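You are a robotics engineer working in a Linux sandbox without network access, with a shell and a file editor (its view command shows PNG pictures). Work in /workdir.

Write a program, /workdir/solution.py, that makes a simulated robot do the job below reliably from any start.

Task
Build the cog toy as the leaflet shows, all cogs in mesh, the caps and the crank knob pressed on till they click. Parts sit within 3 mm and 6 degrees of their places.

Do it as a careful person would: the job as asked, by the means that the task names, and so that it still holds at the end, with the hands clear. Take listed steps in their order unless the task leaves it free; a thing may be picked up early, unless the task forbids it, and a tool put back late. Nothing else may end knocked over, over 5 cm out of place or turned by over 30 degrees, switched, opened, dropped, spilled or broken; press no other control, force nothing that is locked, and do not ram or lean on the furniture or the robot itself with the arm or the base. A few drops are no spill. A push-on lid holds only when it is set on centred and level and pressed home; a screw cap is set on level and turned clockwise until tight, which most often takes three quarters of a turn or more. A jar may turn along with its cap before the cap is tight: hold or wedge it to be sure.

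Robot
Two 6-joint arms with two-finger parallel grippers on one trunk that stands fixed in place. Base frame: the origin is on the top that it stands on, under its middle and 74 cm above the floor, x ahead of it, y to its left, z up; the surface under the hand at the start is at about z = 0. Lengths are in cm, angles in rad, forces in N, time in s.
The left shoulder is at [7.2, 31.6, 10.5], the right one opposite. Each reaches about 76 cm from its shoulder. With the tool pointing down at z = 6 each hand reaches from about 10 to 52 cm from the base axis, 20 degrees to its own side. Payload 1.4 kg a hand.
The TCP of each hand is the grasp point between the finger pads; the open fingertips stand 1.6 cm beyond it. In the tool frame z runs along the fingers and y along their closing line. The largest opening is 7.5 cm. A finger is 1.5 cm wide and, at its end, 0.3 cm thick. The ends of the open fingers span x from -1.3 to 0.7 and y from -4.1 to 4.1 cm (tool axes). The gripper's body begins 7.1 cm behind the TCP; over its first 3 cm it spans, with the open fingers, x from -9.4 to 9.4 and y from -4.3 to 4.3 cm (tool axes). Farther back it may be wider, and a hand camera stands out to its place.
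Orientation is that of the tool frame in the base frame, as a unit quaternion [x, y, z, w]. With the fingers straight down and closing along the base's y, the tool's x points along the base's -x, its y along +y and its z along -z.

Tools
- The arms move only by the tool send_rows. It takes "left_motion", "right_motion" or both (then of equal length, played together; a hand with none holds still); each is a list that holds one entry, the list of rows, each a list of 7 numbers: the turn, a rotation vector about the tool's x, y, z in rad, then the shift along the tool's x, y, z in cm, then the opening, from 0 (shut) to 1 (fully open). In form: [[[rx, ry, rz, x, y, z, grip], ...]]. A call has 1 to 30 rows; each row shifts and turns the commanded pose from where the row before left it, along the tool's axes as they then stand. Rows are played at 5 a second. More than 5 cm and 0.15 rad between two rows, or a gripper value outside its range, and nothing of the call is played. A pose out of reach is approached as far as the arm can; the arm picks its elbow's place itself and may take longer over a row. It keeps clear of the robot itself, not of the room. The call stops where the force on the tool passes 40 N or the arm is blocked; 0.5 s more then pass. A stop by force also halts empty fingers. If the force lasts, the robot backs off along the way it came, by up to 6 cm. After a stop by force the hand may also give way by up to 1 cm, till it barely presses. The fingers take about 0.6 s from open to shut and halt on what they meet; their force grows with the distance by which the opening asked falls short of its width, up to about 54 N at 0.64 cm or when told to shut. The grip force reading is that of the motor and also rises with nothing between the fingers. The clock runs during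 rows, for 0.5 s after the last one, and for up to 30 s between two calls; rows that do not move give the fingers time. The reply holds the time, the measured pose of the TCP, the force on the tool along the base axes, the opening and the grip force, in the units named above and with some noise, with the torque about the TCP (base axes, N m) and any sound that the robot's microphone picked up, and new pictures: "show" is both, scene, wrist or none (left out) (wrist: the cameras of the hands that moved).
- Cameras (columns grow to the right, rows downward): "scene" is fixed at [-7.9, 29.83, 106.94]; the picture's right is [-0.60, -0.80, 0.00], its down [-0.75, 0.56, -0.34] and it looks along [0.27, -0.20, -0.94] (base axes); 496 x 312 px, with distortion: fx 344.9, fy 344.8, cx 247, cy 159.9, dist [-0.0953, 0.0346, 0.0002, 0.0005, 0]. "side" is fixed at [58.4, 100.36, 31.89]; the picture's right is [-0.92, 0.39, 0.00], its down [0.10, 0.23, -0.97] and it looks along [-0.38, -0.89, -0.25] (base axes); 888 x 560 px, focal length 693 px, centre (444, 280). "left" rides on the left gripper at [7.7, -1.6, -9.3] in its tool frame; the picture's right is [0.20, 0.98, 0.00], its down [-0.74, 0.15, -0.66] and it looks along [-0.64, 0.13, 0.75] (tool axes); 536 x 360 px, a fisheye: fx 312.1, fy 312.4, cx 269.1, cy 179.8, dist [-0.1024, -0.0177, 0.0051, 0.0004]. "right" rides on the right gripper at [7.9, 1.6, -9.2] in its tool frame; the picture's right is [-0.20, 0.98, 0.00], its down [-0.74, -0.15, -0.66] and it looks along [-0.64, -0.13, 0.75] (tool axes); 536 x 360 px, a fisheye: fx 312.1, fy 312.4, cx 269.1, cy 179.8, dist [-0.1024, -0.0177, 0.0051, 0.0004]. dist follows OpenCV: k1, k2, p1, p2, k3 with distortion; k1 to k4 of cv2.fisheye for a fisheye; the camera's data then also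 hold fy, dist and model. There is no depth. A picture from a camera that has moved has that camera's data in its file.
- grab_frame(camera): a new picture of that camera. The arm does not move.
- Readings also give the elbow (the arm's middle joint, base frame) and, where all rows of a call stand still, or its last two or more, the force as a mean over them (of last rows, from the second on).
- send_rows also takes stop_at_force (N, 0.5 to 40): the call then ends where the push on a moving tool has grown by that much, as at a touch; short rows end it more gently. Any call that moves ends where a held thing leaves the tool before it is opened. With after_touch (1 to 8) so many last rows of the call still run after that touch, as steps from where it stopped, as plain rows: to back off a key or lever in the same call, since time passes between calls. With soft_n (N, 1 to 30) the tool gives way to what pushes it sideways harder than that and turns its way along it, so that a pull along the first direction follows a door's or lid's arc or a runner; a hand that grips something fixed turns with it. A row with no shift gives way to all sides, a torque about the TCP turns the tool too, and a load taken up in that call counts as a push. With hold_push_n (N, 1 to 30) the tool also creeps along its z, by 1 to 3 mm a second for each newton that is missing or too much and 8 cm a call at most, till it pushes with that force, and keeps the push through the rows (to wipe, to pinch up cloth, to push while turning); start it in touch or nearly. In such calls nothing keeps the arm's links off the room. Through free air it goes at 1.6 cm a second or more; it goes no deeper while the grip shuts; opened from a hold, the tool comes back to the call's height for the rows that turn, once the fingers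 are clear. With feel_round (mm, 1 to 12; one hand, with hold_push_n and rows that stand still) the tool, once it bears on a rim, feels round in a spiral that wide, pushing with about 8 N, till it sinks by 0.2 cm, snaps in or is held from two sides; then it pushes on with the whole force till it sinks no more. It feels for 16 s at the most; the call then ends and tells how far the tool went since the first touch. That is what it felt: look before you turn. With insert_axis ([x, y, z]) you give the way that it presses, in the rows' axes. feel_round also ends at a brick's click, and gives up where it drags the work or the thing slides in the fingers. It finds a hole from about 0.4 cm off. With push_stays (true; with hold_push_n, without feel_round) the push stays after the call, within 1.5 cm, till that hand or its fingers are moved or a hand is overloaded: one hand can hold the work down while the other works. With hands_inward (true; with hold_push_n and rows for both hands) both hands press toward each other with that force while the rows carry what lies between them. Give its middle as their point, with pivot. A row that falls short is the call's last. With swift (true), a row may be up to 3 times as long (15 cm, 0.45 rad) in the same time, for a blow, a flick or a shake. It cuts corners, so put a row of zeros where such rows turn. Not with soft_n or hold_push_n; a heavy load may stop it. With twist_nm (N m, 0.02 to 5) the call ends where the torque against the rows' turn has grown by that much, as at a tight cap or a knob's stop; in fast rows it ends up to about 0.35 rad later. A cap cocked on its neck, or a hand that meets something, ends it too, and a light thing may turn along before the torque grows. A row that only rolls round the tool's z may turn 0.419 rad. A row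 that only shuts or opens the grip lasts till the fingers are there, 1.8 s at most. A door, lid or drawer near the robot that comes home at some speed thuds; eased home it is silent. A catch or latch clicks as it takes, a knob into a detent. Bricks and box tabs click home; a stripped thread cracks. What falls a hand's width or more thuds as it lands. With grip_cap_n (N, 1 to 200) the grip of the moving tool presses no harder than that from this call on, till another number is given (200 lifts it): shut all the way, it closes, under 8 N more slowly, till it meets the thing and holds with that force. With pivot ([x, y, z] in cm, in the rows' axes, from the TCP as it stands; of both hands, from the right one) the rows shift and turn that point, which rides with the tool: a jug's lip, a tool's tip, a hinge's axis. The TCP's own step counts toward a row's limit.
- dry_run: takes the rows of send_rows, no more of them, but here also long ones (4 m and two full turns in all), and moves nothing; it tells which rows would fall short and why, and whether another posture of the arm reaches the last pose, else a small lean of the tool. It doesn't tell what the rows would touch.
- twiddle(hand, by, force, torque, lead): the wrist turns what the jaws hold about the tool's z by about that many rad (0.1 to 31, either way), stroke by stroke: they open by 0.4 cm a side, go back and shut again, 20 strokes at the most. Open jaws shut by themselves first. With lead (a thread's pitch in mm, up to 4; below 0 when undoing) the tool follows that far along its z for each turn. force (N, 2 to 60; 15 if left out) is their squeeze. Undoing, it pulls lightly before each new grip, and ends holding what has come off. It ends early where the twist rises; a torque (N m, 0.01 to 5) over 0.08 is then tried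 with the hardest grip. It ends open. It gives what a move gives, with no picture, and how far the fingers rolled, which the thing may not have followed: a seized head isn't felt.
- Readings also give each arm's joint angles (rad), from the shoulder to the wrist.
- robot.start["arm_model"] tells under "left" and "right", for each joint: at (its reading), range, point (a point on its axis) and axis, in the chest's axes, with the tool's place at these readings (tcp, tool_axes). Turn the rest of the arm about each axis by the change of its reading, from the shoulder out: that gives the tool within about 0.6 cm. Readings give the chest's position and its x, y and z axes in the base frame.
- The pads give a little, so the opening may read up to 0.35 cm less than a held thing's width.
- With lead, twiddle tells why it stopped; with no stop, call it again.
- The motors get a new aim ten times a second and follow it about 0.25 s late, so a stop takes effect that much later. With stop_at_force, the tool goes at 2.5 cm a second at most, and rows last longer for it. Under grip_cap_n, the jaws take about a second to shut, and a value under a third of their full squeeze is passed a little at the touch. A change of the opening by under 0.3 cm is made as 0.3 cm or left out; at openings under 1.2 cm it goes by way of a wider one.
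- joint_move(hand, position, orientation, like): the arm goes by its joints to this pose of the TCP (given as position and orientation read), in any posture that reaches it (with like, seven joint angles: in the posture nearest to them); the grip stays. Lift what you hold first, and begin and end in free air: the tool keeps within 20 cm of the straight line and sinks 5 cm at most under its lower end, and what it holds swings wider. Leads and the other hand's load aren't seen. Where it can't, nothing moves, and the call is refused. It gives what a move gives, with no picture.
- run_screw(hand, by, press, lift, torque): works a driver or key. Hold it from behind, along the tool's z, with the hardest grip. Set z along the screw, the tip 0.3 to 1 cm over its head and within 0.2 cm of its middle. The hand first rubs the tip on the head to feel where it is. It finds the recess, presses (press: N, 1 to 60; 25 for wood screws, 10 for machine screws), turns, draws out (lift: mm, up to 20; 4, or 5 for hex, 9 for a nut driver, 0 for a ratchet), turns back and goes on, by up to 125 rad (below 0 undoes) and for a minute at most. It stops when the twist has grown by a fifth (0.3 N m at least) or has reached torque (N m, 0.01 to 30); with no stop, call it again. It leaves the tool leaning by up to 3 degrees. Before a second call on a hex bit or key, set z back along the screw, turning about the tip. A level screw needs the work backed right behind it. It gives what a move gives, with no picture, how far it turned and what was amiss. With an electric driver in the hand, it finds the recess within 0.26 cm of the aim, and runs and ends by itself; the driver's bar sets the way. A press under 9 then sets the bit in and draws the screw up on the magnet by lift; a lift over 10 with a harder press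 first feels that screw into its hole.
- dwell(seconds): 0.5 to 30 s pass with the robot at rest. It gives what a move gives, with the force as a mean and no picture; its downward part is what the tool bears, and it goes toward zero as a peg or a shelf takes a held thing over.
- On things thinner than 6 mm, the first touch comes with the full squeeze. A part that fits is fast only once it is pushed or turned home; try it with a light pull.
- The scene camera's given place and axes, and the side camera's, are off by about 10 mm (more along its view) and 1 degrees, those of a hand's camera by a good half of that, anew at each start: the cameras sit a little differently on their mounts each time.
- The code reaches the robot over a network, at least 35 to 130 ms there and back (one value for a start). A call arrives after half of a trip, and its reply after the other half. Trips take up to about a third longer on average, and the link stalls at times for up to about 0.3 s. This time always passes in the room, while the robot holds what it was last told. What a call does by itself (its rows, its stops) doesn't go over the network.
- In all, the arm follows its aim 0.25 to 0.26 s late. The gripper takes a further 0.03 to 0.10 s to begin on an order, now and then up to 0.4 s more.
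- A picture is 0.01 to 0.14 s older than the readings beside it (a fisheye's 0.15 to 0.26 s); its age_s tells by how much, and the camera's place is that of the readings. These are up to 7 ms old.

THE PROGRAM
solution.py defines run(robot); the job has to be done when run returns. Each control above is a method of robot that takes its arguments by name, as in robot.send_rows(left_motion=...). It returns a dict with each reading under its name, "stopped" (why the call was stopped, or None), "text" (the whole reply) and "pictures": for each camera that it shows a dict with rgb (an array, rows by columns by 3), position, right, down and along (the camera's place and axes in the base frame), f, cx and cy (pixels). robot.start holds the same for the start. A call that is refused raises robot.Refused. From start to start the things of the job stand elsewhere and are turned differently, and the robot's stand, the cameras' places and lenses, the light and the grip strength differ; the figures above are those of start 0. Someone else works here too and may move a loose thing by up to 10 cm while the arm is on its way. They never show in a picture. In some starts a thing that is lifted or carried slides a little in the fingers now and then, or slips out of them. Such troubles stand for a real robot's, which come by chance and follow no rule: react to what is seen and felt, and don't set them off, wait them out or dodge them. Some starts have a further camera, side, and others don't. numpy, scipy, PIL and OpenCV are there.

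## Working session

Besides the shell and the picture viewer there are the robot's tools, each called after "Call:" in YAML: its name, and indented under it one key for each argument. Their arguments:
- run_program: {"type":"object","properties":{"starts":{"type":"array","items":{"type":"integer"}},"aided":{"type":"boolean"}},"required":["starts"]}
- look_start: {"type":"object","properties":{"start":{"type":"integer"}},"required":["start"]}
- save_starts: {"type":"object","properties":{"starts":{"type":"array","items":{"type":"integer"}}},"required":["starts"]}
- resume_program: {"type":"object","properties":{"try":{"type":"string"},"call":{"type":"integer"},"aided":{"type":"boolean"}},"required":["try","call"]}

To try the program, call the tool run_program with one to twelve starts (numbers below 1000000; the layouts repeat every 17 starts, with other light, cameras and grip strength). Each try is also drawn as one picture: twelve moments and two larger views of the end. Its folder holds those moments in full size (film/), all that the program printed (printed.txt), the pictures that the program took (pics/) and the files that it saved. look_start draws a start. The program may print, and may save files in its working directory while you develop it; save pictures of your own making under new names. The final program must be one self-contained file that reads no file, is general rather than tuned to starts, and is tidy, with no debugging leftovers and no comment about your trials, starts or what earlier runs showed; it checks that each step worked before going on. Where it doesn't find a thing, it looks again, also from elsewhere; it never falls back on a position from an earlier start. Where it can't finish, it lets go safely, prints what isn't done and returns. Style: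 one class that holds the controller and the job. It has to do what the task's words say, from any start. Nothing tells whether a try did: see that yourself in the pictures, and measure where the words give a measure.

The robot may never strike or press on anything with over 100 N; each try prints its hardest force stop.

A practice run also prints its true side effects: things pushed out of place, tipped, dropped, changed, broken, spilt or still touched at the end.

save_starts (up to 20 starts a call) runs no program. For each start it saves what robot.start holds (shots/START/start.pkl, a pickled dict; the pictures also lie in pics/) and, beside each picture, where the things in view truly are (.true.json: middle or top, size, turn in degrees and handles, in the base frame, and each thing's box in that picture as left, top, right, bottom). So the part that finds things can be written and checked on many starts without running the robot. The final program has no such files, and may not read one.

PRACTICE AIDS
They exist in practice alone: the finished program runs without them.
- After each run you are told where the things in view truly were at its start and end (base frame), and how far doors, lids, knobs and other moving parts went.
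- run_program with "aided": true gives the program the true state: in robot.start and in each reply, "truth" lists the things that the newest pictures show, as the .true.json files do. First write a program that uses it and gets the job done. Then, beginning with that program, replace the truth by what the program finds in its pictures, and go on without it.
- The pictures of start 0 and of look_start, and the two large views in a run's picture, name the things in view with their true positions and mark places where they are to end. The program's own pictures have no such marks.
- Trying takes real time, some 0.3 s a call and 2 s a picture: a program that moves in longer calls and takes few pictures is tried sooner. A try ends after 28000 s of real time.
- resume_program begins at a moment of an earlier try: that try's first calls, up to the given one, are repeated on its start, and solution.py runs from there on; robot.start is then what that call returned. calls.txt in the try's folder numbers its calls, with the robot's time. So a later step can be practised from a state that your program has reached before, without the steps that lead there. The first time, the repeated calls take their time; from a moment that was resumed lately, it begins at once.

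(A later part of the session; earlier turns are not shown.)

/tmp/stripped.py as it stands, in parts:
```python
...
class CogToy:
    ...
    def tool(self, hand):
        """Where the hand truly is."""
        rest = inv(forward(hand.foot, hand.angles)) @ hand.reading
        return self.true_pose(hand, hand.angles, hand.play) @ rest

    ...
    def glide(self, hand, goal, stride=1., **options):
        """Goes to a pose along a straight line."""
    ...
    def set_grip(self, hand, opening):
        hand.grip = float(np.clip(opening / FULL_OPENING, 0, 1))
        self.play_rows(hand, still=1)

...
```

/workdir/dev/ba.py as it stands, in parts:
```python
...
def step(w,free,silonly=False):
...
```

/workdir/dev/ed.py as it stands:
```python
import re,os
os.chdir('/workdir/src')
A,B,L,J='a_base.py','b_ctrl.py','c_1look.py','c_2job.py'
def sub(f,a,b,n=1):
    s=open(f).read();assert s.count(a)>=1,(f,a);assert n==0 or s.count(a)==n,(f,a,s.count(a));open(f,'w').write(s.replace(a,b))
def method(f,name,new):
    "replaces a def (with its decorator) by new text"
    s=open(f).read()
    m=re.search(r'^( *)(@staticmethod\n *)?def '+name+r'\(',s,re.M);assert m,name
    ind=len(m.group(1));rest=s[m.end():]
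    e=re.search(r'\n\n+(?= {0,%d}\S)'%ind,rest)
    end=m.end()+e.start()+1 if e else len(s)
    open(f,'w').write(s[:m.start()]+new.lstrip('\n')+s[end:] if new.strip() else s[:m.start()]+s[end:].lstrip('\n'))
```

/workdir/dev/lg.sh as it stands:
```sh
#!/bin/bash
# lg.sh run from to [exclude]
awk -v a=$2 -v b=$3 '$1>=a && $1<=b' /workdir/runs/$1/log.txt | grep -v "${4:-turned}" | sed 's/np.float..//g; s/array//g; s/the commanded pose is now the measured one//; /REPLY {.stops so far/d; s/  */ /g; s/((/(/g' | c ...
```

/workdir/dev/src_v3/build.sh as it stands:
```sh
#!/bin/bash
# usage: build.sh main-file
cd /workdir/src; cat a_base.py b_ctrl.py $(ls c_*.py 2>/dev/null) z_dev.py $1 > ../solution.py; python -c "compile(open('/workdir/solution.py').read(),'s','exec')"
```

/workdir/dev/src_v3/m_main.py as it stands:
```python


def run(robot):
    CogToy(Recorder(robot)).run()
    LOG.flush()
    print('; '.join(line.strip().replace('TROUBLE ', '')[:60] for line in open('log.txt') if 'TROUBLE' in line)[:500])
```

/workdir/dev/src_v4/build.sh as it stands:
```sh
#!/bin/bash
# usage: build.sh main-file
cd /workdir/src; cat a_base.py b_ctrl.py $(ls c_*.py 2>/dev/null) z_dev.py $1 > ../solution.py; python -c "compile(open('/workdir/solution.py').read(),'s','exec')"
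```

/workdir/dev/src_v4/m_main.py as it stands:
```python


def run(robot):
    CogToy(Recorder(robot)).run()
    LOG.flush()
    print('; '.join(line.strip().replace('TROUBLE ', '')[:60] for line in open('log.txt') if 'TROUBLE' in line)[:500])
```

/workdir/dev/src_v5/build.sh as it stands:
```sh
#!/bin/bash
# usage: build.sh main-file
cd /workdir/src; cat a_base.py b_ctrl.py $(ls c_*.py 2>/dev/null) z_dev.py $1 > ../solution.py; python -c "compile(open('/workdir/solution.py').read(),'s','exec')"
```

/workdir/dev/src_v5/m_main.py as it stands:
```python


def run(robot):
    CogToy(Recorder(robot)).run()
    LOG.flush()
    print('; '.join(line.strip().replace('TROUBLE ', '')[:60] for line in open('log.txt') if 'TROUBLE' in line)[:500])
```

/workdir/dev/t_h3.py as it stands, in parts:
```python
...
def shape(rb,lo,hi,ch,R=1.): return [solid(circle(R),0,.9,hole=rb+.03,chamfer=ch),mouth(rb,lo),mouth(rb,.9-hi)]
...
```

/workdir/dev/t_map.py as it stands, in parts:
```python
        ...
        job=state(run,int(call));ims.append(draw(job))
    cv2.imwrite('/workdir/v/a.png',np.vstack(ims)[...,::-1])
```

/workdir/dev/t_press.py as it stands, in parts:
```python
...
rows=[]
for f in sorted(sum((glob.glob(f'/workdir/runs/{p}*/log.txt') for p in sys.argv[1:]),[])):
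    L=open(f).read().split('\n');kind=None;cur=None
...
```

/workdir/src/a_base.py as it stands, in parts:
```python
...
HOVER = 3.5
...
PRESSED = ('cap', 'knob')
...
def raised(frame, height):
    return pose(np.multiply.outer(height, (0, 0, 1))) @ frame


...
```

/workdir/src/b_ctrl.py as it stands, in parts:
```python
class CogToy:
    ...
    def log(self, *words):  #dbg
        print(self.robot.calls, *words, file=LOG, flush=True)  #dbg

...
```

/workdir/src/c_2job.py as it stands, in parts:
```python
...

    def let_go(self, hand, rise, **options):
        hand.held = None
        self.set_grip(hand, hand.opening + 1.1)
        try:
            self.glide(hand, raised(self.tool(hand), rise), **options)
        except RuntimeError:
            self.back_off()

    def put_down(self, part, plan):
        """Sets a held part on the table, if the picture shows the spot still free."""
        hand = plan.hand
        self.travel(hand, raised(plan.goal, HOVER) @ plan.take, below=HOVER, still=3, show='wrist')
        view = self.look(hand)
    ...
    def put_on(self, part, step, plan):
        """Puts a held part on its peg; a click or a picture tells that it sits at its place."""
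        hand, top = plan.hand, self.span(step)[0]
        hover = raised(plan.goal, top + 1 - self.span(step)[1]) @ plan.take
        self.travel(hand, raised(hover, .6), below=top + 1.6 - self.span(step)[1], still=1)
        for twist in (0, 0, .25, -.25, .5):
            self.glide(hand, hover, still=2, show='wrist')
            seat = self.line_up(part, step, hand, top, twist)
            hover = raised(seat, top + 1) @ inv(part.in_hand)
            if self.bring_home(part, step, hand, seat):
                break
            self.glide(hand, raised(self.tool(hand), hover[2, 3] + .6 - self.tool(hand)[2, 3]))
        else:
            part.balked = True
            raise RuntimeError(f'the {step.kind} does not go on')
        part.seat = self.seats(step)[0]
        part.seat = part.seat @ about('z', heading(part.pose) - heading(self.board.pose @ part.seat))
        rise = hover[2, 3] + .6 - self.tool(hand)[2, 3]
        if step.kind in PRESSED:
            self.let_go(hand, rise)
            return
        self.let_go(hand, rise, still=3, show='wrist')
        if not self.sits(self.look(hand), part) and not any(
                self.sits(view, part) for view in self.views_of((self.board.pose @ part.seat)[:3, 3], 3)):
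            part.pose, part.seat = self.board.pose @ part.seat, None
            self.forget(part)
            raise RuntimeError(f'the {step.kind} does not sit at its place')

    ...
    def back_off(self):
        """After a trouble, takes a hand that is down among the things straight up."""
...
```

```bash
cd /workdir/dev; cat > t_end.py <<'E'
import sys,glob,cv2,numpy as np
# crops the toy from each try's last scene picture
ims=[]
for d in sorted(sum((glob.glob(f'/workdir/runs/{p}*') for p in sys.argv[1:]),[])):
    im=cv2.imread(sorted(glob.glob(d+'/film/*.png'))[-1]).astype(np.float32)
    b,g,r=cv2.split(cv2.GaussianBlur(im,(0,0),1)+4)
    k=lambda m:cv2.GaussianBlur(m.astype(np.float32),(0,0),im.shape[1]/35)
    s=k((r/g>1.9)&(b/g>.8))*k((b/r>1.6)&(b/g>1.15))*k((g/b>1.7)&(r/g<1.5))
    y,x=np.unravel_index(s.argmax(),s.shape);w=int(im.shape[1]*.12)
    c=cv2.resize(cv2.getRectSubPix(im,(2*w,int(1.7*w)),(float(x),float(y))),(320,272),interpolation=cv2.INTER_CUBIC).clip(0,255).astype(np.uint8)
    cv2.putText(c,d.split('/')[-1],(4,14),0,.5,(0,255,255));ims.append(c)
n=5;ims+=[0*ims[0]]*(-len(ims)%n)
cv2.imwrite('/workdir/v/a.png',np.vstack([np.hstack(ims[i:i+n]) for i in range(0,len(ims),n)]))
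E
python t_end.py 026 027; ./lg.sh 027_start43 300 345 "turned|glide" 170
```

```text
300 glide [-0.11 0.12 -0.98] miss [ 0.06 -0.04 -0.18] [ 0.04 -0.28 0.29] F [0.1, -0.8, -0.6]
301 gripped 1.95
302 glide [0. 0. 3.5] miss [-0.03 -0.03 -0.39] [0.2 0.53 0. ] F [-0.4, 0.1, -0.5]
302 == cap 3 held ([36.16, 13.59, 3.1 ]), 'upright', (1.1)) left board open 1.9 lean 0.0 tilts 9 10
304 travel left [27.98 -9.79 9.58] way 2 rows 9 1.66 0.94
306 glide [-0.17 -0.23 -1.27] miss [ 0.06 -0.09 -0.14] [ 0.04 -0.15 -0.07] F [-0.5, 1.3, -0.4]
306 held 0.94 0 19 [-0.05 0.11 0.1 0. 0.01 0. ]
306 yellow cog turned 0.2 0.91 64
306 blue cog turned 0.2 0.81 145
306 red cog turned 0.8 0.95 57
306 green cog turned -0.1 0.88 110
306 board 0.83 559 [ 0.1 -0.03 0.06 0. 0. 0. ] [0.02 0.01 0.02]
307 glide [-0.06 0.05 -0.11] miss [-0.05 -0.09 -0.19] [ 0.19 -0.04 -0.26] F [0.7, -0.1, 0.1]
308 glide [ 0.05 0.09 -0.11] miss [-0.07 -0.08 -0.01] [ 0.21 0.22 -0.15] F [1.7, -1.6, -0.3]
309 glide [0.07 0.08 0. ] miss [-0.09 0.06 -0.24] [ 0.2 0.23 -0.11] F [1.2, -1.7, 0.1]
310 glide [ 0.09 -0.06 0. ] miss [-0.01 -0.06 -0.01] [-0.24 -0.04 -0.14] F [0.9, -0.4, 0.4]
311 glide [ 0. 0. -1.23] miss [0. 0.05 0.87] [-0.26 -0.37 0.02] F [0.9, -0.6, 2.9]
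312 glide [0. 0. 0.52] miss [ 0.02 -0.01 -0.51] [0. 0. 0.] F [-0.7, 0.4, 0.3]
313 REPLY {'the left tool went since the first touch': [-0.02, -0.04, -0.04]} opening 1.95
313 felt [-0.1 -0.15 -0. ]
314 REPLY {'heard': 'snap'} opening 1.95
314 glide [ 0. 0. -2.2] miss [-0.07 0.05 2.05] [-1.01 -0.74 -0.05] F [2.5, 3.1, 16.0]
315 glide [0. 0. 1.7] miss [ 0.09 -0.01 -1.65] [ 0.78 0.35 -0.02] F [0.4, 6.2, 6.9]
317 glide [0. 0. 2.56] miss [-0.04 -0.19 -1.36] [ 0.19 0.44 -0.14] F [0.6, 0.6, -1.7]
317 == cap 4 free ([ 11.91, -21.25, 0. ]), 'upright', (2.7)) right board open 3.7 lean 0.0 tilts 0 0
318 travel left [18.02 42.01 14. ] way 1 rows 22 -0.73 -1.21
321 travel right [ 11.99 -21.22 5.5 ] way 1 rows 9 1.9 1.2
322 hover (1.0), 38, ([-0.01, -0.01, -0.02, -0. , 0. , -0. ]), ([0.05, 0.01, 0.09])) [ 0. -1.14]
323 glide [-0.06 0.11 -2.75] miss [-0.06 -0.06 0.03] [ 0.22 -0.17 0.12] F [0.4, -0.7, 0.2]
324 glide [ 0.06 0.06 -0.83] miss [-0.06 -0.01 -0.07] [-0.15 0.16 0.23] F [-0.2, -0.1, 0.4]
325 gripped 1.98
326 glide [0. 0. 3.5] miss [-0.05 0.01 -0.2 ] [-0.21 0.16 0.1 ] F [0.9, -0.2, 0.0]
326 == cap 4 held ([ 11.84, -21.26, 3.28]), 'upright', (0.0)) right board open 2.0 lean -0.01 tilts 0 0
327 travel right [ 31.12 -14.55 9.63] way 1 rows 6 1.66 1.14
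329 glide [ 0.28 -0.29 -0.9 ] miss [0.14 0.05 0.15] [ 0.41 -0.37 -0.02] F [0.2, 0.7, -0.2]
329 held 0.99 0 16 [-0.11 0.06 0.09 0. 0. 0. ]
329 board 0.36 920 [ 0.6 0.23 0.41 0.01 -0.01 -0.01] [0.02 0.03 0.03]
330 travel right [25.79 -8.9 14. ] way 1 rows 4 1.49 0.93
332 travel right [24. -2.2 14. ] way 1 rows 13 4.83 1.2
334 travel right [32.49 -7.1 14. ] way 1 rows 25 5.11 1.2
335 TROUBLE the board was not where it had been
335 == cap 4 held ([32.31, -6.87, 11.99]), 'upright', (0.3)) right board open 2.0 lean -0.01 tilts 1 0
336 travel right [ 34.13 -12.93 9.72] way 1 rows 12 1.66 1.2
338 glide [ 0.1 -0.07 -0.87] miss [ 0.01 0.04 -0.16] [-0.25 0.15 -0.11] F [0.4, 0.4, 0.2]
338 held 0.99 0 16 [-0.04 -0.01 -0.01 -0. -0. -0. ]
338 yellow cog turned -0.5 0.95 149
338 blue cog turned -0.7 0.84 133
338 purple cog turned -1.1 0.76 121
338 green cog turned 0.1 0.87 63
338 board 0.82 679 [-0.12 0.08 0.03 -0. 0. 0. ] [0.01 0.02 0.02]
339 glide [-0.09 0.04 -0.21] miss [-0.01 -0.09 -0.08] [-0.21 0.23 0.02] F [1.0, 0.4, 0.1]
340 glide [ 0.01 0.09 -0.22] miss [ 0.1 -0.02 0.09] [-0.03 -0.05 -0.14] F [0.1, 0.0, -0.6]
341 glide [-0.1 0.02 -0.09] miss [-0.01 -0.05 -0.03] [-0.15 0.14 -0.14] F [0.3, -0.7, -0.2]
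342 glide [ 0. 0. -1.47] miss [ 0.03 -0.02 0.47] [ 0.18 -0.29 -0.28] F [0.5, 0.0, 4.0]
343 REPLY {'heard': 'snap'} opening 1.98
343 glide [ 0. 0. -2.2] miss [0.01 0. 2. ] [ 0.91 -1.47 -0.2 ] F [0.7, 1.1, 16.6]
344 glide [0. 0. 1.65] miss [-0.03 -0. -1.6 ] [-0.1 0.17 0.22] F [-1.7, -0.9, 3.9]
```

View /workdir/v/a.png

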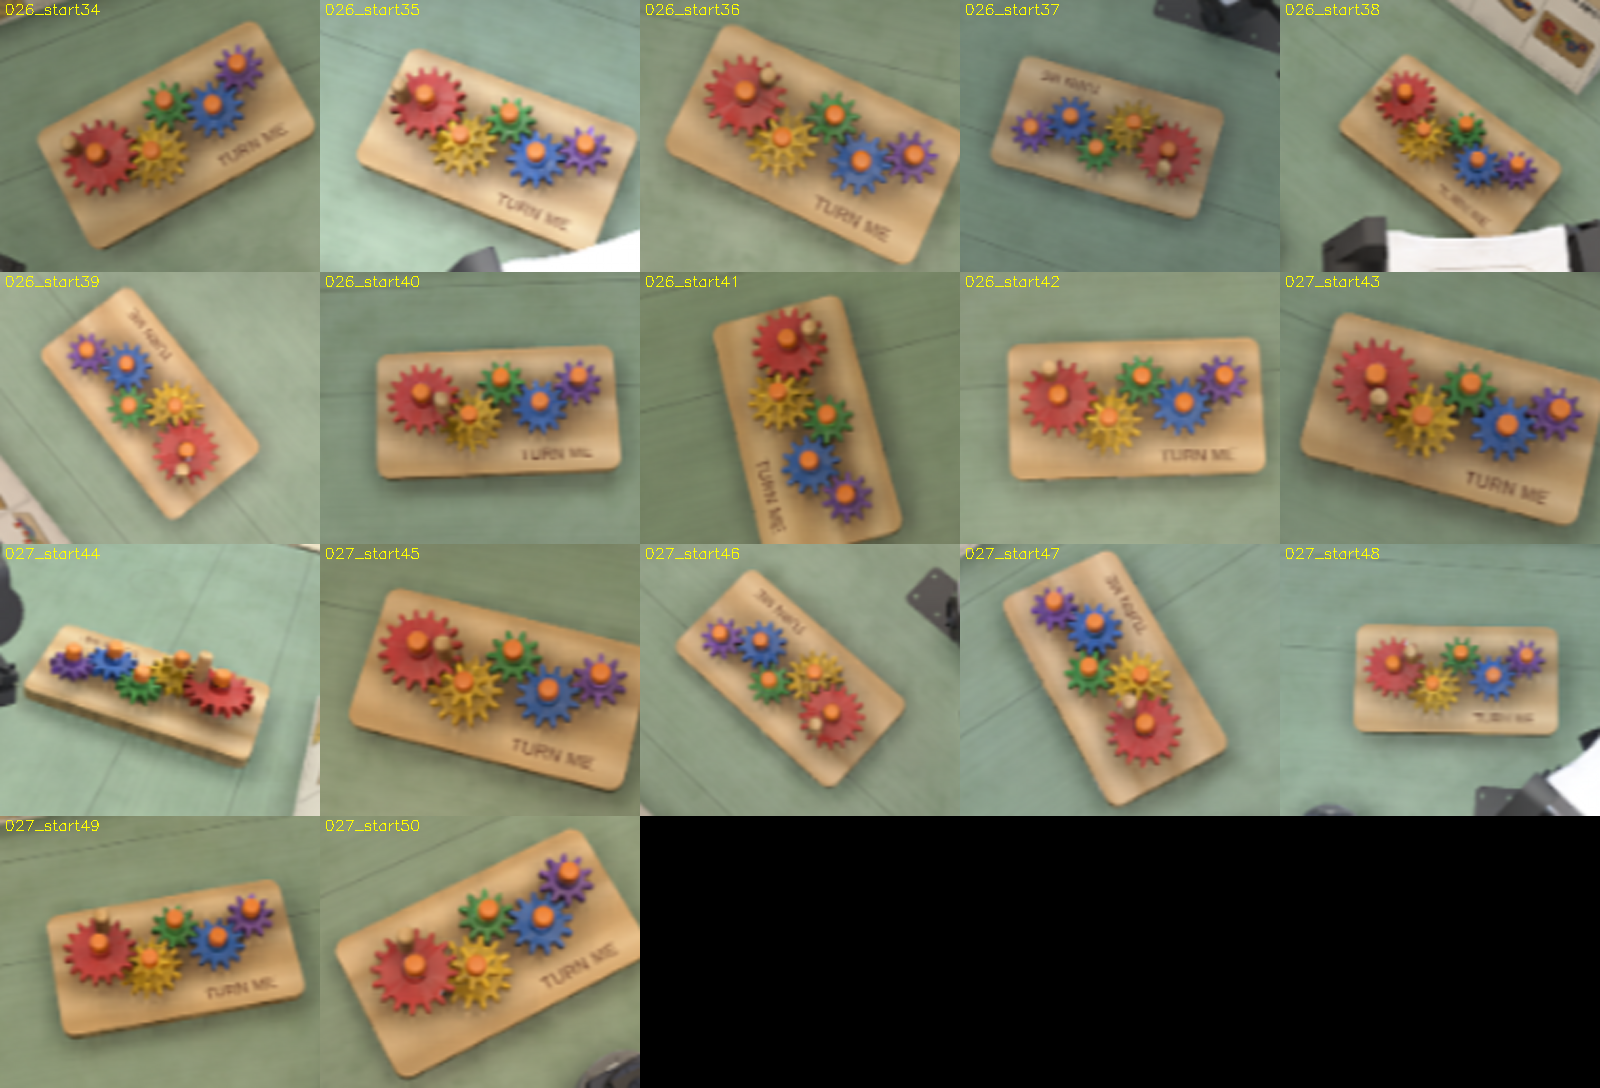

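```bash
cd /workdir/runs; for d in 02[467]_*; do awk -v d=$d '$2=="travel" && ($NF<0.0 || $(NF-1)<0) {print d, $0}' $d/log.txt; done | sed 's/  */ /g' | cut -c1-110 | head -70
```

```text
024_start0 308 travel left [29.57 23.92 10.11] way 1 rows 14 -0.63 -1.06
024_start0 429 travel left [31.54 35.22 14. ] way 1 rows 17 -0.21 -0.36
024_start10 236 travel right [26.84 3. 11.93] way 2 rows 24 0.42 -0.51
024_start10 396 travel right [ 42.9 -52.9 5.5] way 2 rows 15 0.22 -0.66
024_start10 483 travel right [ 18.03 -42.02 14. ] way 1 rows 13 0.23 -0.25
024_start13 274 travel left [18.96 -1.91 11.86] way 1 rows 21 0.01 -0.14
024_start13 439 travel right [ 38.9 -19.3 5.28] way 2 rows 15 0.33 -0.66
024_start14 351 travel right [ 5.76 14.54 5.58] way 5 rows False -0.4 1.2
024_start14 361 travel right [ 6.47 14.53 5.61] way 5 rows False -0.4 1.2
024_start14 413 travel left [12.84 23.15 5.58] way 5 rows False -0.4 1.2
024_start16 427 travel right [ 18.02 -42.01 14. ] way 1 rows 16 0.28 -0.14
026_start34 352 travel left [18. 42.03 14. ] way 1 rows 6 0.38 -0.15
026_start36 399 travel left [18.04 42.02 14. ] way 1 rows 28 0.07 -0.2
026_start36 440 travel left [18.04 42.02 14. ] way 1 rows 14 0.3 -0.07
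026_start37 368 travel left [18.01 42.03 14. ] way 1 rows 7 0.38 -0.1
026_start38 348 travel right [ 18.02 -42.02 14. ] way 1 rows 11 0.28 -0.15
026_start38 437 travel right [ 18.02 -42.02 14. ] way 1 rows 15 0.23 -0.24
026_start39 283 travel right [ 18.02 -42. 14. ] way 1 rows 15 0.46 -0.02
026_start40 45 travel left [21.99 35.83 14. ] way 4 rows 13 -51.62 -51.77
026_start40 232 travel right [ 37.01 -38.87 6.8 ] way 1 rows 9 0.55 -0.15
026_start40 467 travel right [ 18.04 -42. 14. ] way 1 rows 13 0.13 -0.26
027_start43 318 travel left [18.02 42.01 14. ] way 1 rows 22 -0.73 -1.21
027_start43 387 travel left [18.02 42.01 14. ] way 1 rows 13 0.16 -0.26
027_start44 313 travel right [ 18.02 -42.03 14. ] way 1 rows 10 0.51 -0.01
027_start44 399 travel right [ 18.02 -42.03 14. ] way 1 rows 13 0.08 -0.38
027_start45 339 travel right [ 13.86 -30.13 5.61] way 5 rows False -0.4 1.2
027_start45 354 travel right [ 14.19 -29.91 5.6 ] way 5 rows False -0.4 1.2
027_start45 401 travel right [ 18.02 -42.01 14. ] way 1 rows 15 0.12 -0.3
027_start46 371 travel left [18.01 42.02 14. ] way 1 rows 9 0.0 -0.38
027_start47 295 travel left [18.02 42.02 14. ] way 1 rows 16 0.32 -0.16
027_start48 306 travel right [ 5.67 14.5 5.58] way 5 rows False -0.4 1.2
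027_start48 316 travel right [ 6.38 14.49 5.61] way 5 rows False -0.4 1.2
027_start48 370 travel left [12.81 23.14 5.58] way 5 rows False -0.4 1.2
027_start48 432 travel right [ 18. -42.03 14. ] way 2 rows 27 0.69 -0.36
027_start48 471 travel right [ 18. -42.03 14. ] way 1 rows 13 0.23 -0.1
027_start49 125 travel right [ 15.34 -29.57 5.45] way 5 rows False -0.4 1.2
027_start49 139 travel right [ 15.34 -30.05 5.45] way 5 rows False -0.4 1.2
027_start49 149 travel right [ 15.1 -29.75 5.47] way 5 rows False -0.4 1.2
027_start50 296 travel right [42.58 1.16 5.5 ] way 2 rows 9 0.78 -0.09
027_start50 438 travel left [18.01 42.03 14. ] way 1 rows 13 0.14 -0.16
```

```bash
cd /workdir; python - <<'E'
import sys;sys.path.insert(0,'/workdir/dev')
from ed import *
method(J,'let_go','''    def let_go(self, hand, rise, **options):
        """Opens the fingers and goes straight up, once more if the arm was still wound up."""
        hand.held = None
        self.set_grip(hand, hand.opening + 1.1)
        goal = raised(self.tool(hand), rise)
        try:
            self.glide(hand, goal, **options)
            if goal[2, 3] - self.tool(hand)[2, 3] > .7:
                self.glide(hand, goal, **options)
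        except RuntimeError:
            self.back_off()
''')
sub(J,'''        rise = hover[2, 3] + .6 - self.tool(hand)[2, 3]
        if step.kind in PRESSED:
            self.let_go(hand, rise)
            return
        self.let_go(hand, rise, still=3, show='wrist')
''','''        if step.kind in PRESSED:
            self.let_go(hand, HOVER)
            return
        self.let_go(hand, hover[2, 3] + .6 - self.tool(hand)[2, 3], still=3, show='wrist')
''')
E
cd runs; for d in 01[5-9]_* 02[0-7]_*; do [ -f $d/log.txt ] && grep -B2 "REPLY.*left the tool\|REPLY.*slip\|REPLY.*lost" $d/log.txt | grep -v inject | grep -v INJECT | grep -B1 "REPLY.*stopped" | sed "s/^/$d /; s/  */ /g" | cut -c1-150; done | grep -v "^[0-9_a-z]* --" | head -60; echo; grep -c "== search" 02[67]_*/log.txt | tr '\n' ' ' | sed 's#/log.txt##g'
```

```text
015_start13 246 travel left [24.65 -1.03 10.16] way 1 rows 14 1.51 1.12
015_start13 247 REPLY {'stopped': 'stopped in row 13 (left hand): the held thing left the tool; the commanded pose is now the measured one', 'heard': 
018_start14 564 travel right [ 33.76 -41.58 7.43] way 2 rows 23 0.98 0.77
018_start14 565 REPLY {'stopped': 'stopped in row 21 (right hand): the held thing left the tool; the commanded pose is now the measured one'} opening 
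018_start6 359 travel right [ 33.94 -47.67 5.54] way 1 rows 12 0.56 0.02
018_start6 360 REPLY {'stopped': 'stopped in row 13 (right hand): the held thing left the tool; the commanded pose is now the measured one'} opening 0
019_start13 135 travel right [38.06 2.57 9.41] way 1 rows 26 1.01 0.8
019_start13 136 REPLY {'stopped': 'stopped in row 26 (right hand): the held thing left the tool; the commanded pose is now the measured one'} opening 
019_start13 170 travel left [19.44 1.92 12. ] way 1 rows 10 1.06 0.69
019_start13 171 REPLY {'stopped': 'stopped in row 5 (left hand): the held thing left the tool; the commanded pose is now the measured one'} opening 0.
020_start11 374 travel left [27.51 -3.12 12.24] way 4 rows 15 1.51 1.2
020_start11 375 REPLY {'stopped': 'stopped in row 8 (left hand): the held thing left the tool; the commanded pose is now the measured one'} opening 0.
020_start4 520 travel right [28.99 -2.22 12.17] way 1 rows 14 1.18 0.87
020_start4 521 REPLY {'stopped': 'stopped in row 11 (right hand): the held thing left the tool; the commanded pose is now the measured one'} opening 0
020_start5 241 travel right [ 32.97 -16.18 10.67] way 2 rows 8 1.66 0.59
020_start5 242 REPLY {'stopped': 'stopped in row 5 (right hand): the held thing left the tool; the commanded pose is now the measured one', 'heard': '
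020_start7 101 travel right [20.23 -0.63 9.32] way 2 rows 10 1.66 0.79
020_start7 102 REPLY {'stopped': 'stopped in row 5 (right hand): the held thing left the tool; the commanded pose is now the measured one', 'heard': '
023_start12 144 travel left [45. 21.21 12.06] way 3 rows 34 0.65 0.15
023_start12 145 REPLY {'stopped': 'stopped in row 6 (left hand): the held thing left the tool; the commanded pose is now the measured one'} opening 0.
023_start12 285 travel left [42.55 39.14 12.1 ] way 2 rows 23 1.84 0.75
023_start12 286 REPLY {'stopped': 'stopped in row 7 (left hand): the held thing left the tool; the commanded pose is now the measured one'} opening 0.
023_start12 400 travel left [45.03 20.96 12.05] way 1 rows 23 1.26 1.04
023_start12 401 REPLY {'stopped': 'stopped in row 26 (left hand): the held thing left the tool; the commanded pose is now the measured one'} opening 0
024_start13 241 travel right [19.35 2.03 12.16] way 1 rows 18 1.16 0.86
024_start13 242 REPLY {'stopped': 'stopped in row 8 (right hand): the held thing left the tool; the commanded pose is now the measured one'} opening 0
026_start38 144 travel right [ 33.2 -13.67 10.66] way 2 rows 13 1.66 0.65
026_start38 145 REPLY {'stopped': 'stopped in row 8 (right hand): the held thing left the tool; the commanded pose is now the measured one'} opening 0
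026_start41 346 travel right [ 33.75 -47.57 7.48] way 2 rows 22 1.15 0.46
026_start41 347 REPLY {'stopped': 'stopped in row 6 (right hand): the held thing left the tool; the commanded pose is now the measured one'} opening 0
027_start44 264 travel right [ 36.59 -11.34 10.1 ] way 1 rows 13 1.51 1.14
027_start44 265 REPLY {'stopped': 'stopped in row 6 (right hand): the held thing left the tool; the commanded pose is now the measured one'} opening 0

026_start34:0 026_start35:0 026_start36:0 026_start37:1 026_start38:1 026_start39:0 026_start40:0 026_start41:1 026_start42:0 027_start43:0 027_start44:2 027_start45:0 027_start46:0 027_start47:0 027_start48:0 027_start49:0 027_start50:0 
```

```bash
cd /workdir; src/build.sh m_main.py; cat > dev/sum.sh <<'E'
#!/bin/bash
# sum.sh runprefix: low starts of travels, weakest fits
cd /workdir/runs; for d in $1_*; do echo -n "$d low:"; awk '$2=="travel" && $NF<-0.1 {printf " %s(%s)", $1, $NF}' $d/log.txt; echo -n " | weak:"; awk '($2=="board"&&$3<.62)||($2=="held"&&$3<.6){printf " %s %s %s,", $1,$2,$3}' $d/log.txt; echo -n " | felt $(grep -c ' felt ' $d/log.txt) search $(grep -c '== search' $d/log.txt) surveys $(grep -c ' survey ' $d/log.txt)"; echo; done
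E
chmod +x dev/sum.sh; dev/sum.sh 026; dev/sum.sh 027
```

```text
026_start34 low: 352(-0.15) | weak: | felt 0 search 0 surveys 1
026_start35 low: | weak: | felt 0 search 0 surveys 1
026_start36 low: 399(-0.2) | weak: | felt 0 search 0 surveys 1
026_start37 low: | weak: | felt 0 search 1 surveys 1
026_start38 low: 348(-0.15) 437(-0.24) | weak: | felt 0 search 1 surveys 1
026_start39 low: | weak: | felt 0 search 0 surveys 1
026_start40 low: 45(-51.77) 232(-0.15) 467(-0.26) | weak: | felt 1 search 0 surveys 1
026_start41 low: | weak: | felt 1 search 1 surveys 1
026_start42 low: | weak: | felt 1 search 0 surveys 1
027_start43 low: 318(-1.21) 387(-0.26) | weak: 329 board 0.36, | felt 1 search 0 surveys 1
027_start44 low: 399(-0.38) | weak: | felt 1 search 2 surveys 1
027_start45 low: 401(-0.3) | weak: | felt 1 search 0 surveys 1
027_start46 low: 371(-0.38) | weak: | felt 0 search 0 surveys 1
027_start47 low: 295(-0.16) | weak: | felt 2 search 0 surveys 1
027_start48 low: 432(-0.36) | weak: | felt 1 search 0 surveys 1
027_start49 low: | weak: | felt 1 search 0 surveys 1
027_start50 low: 438(-0.16) | weak: | felt 1 search 0 surveys 1
```

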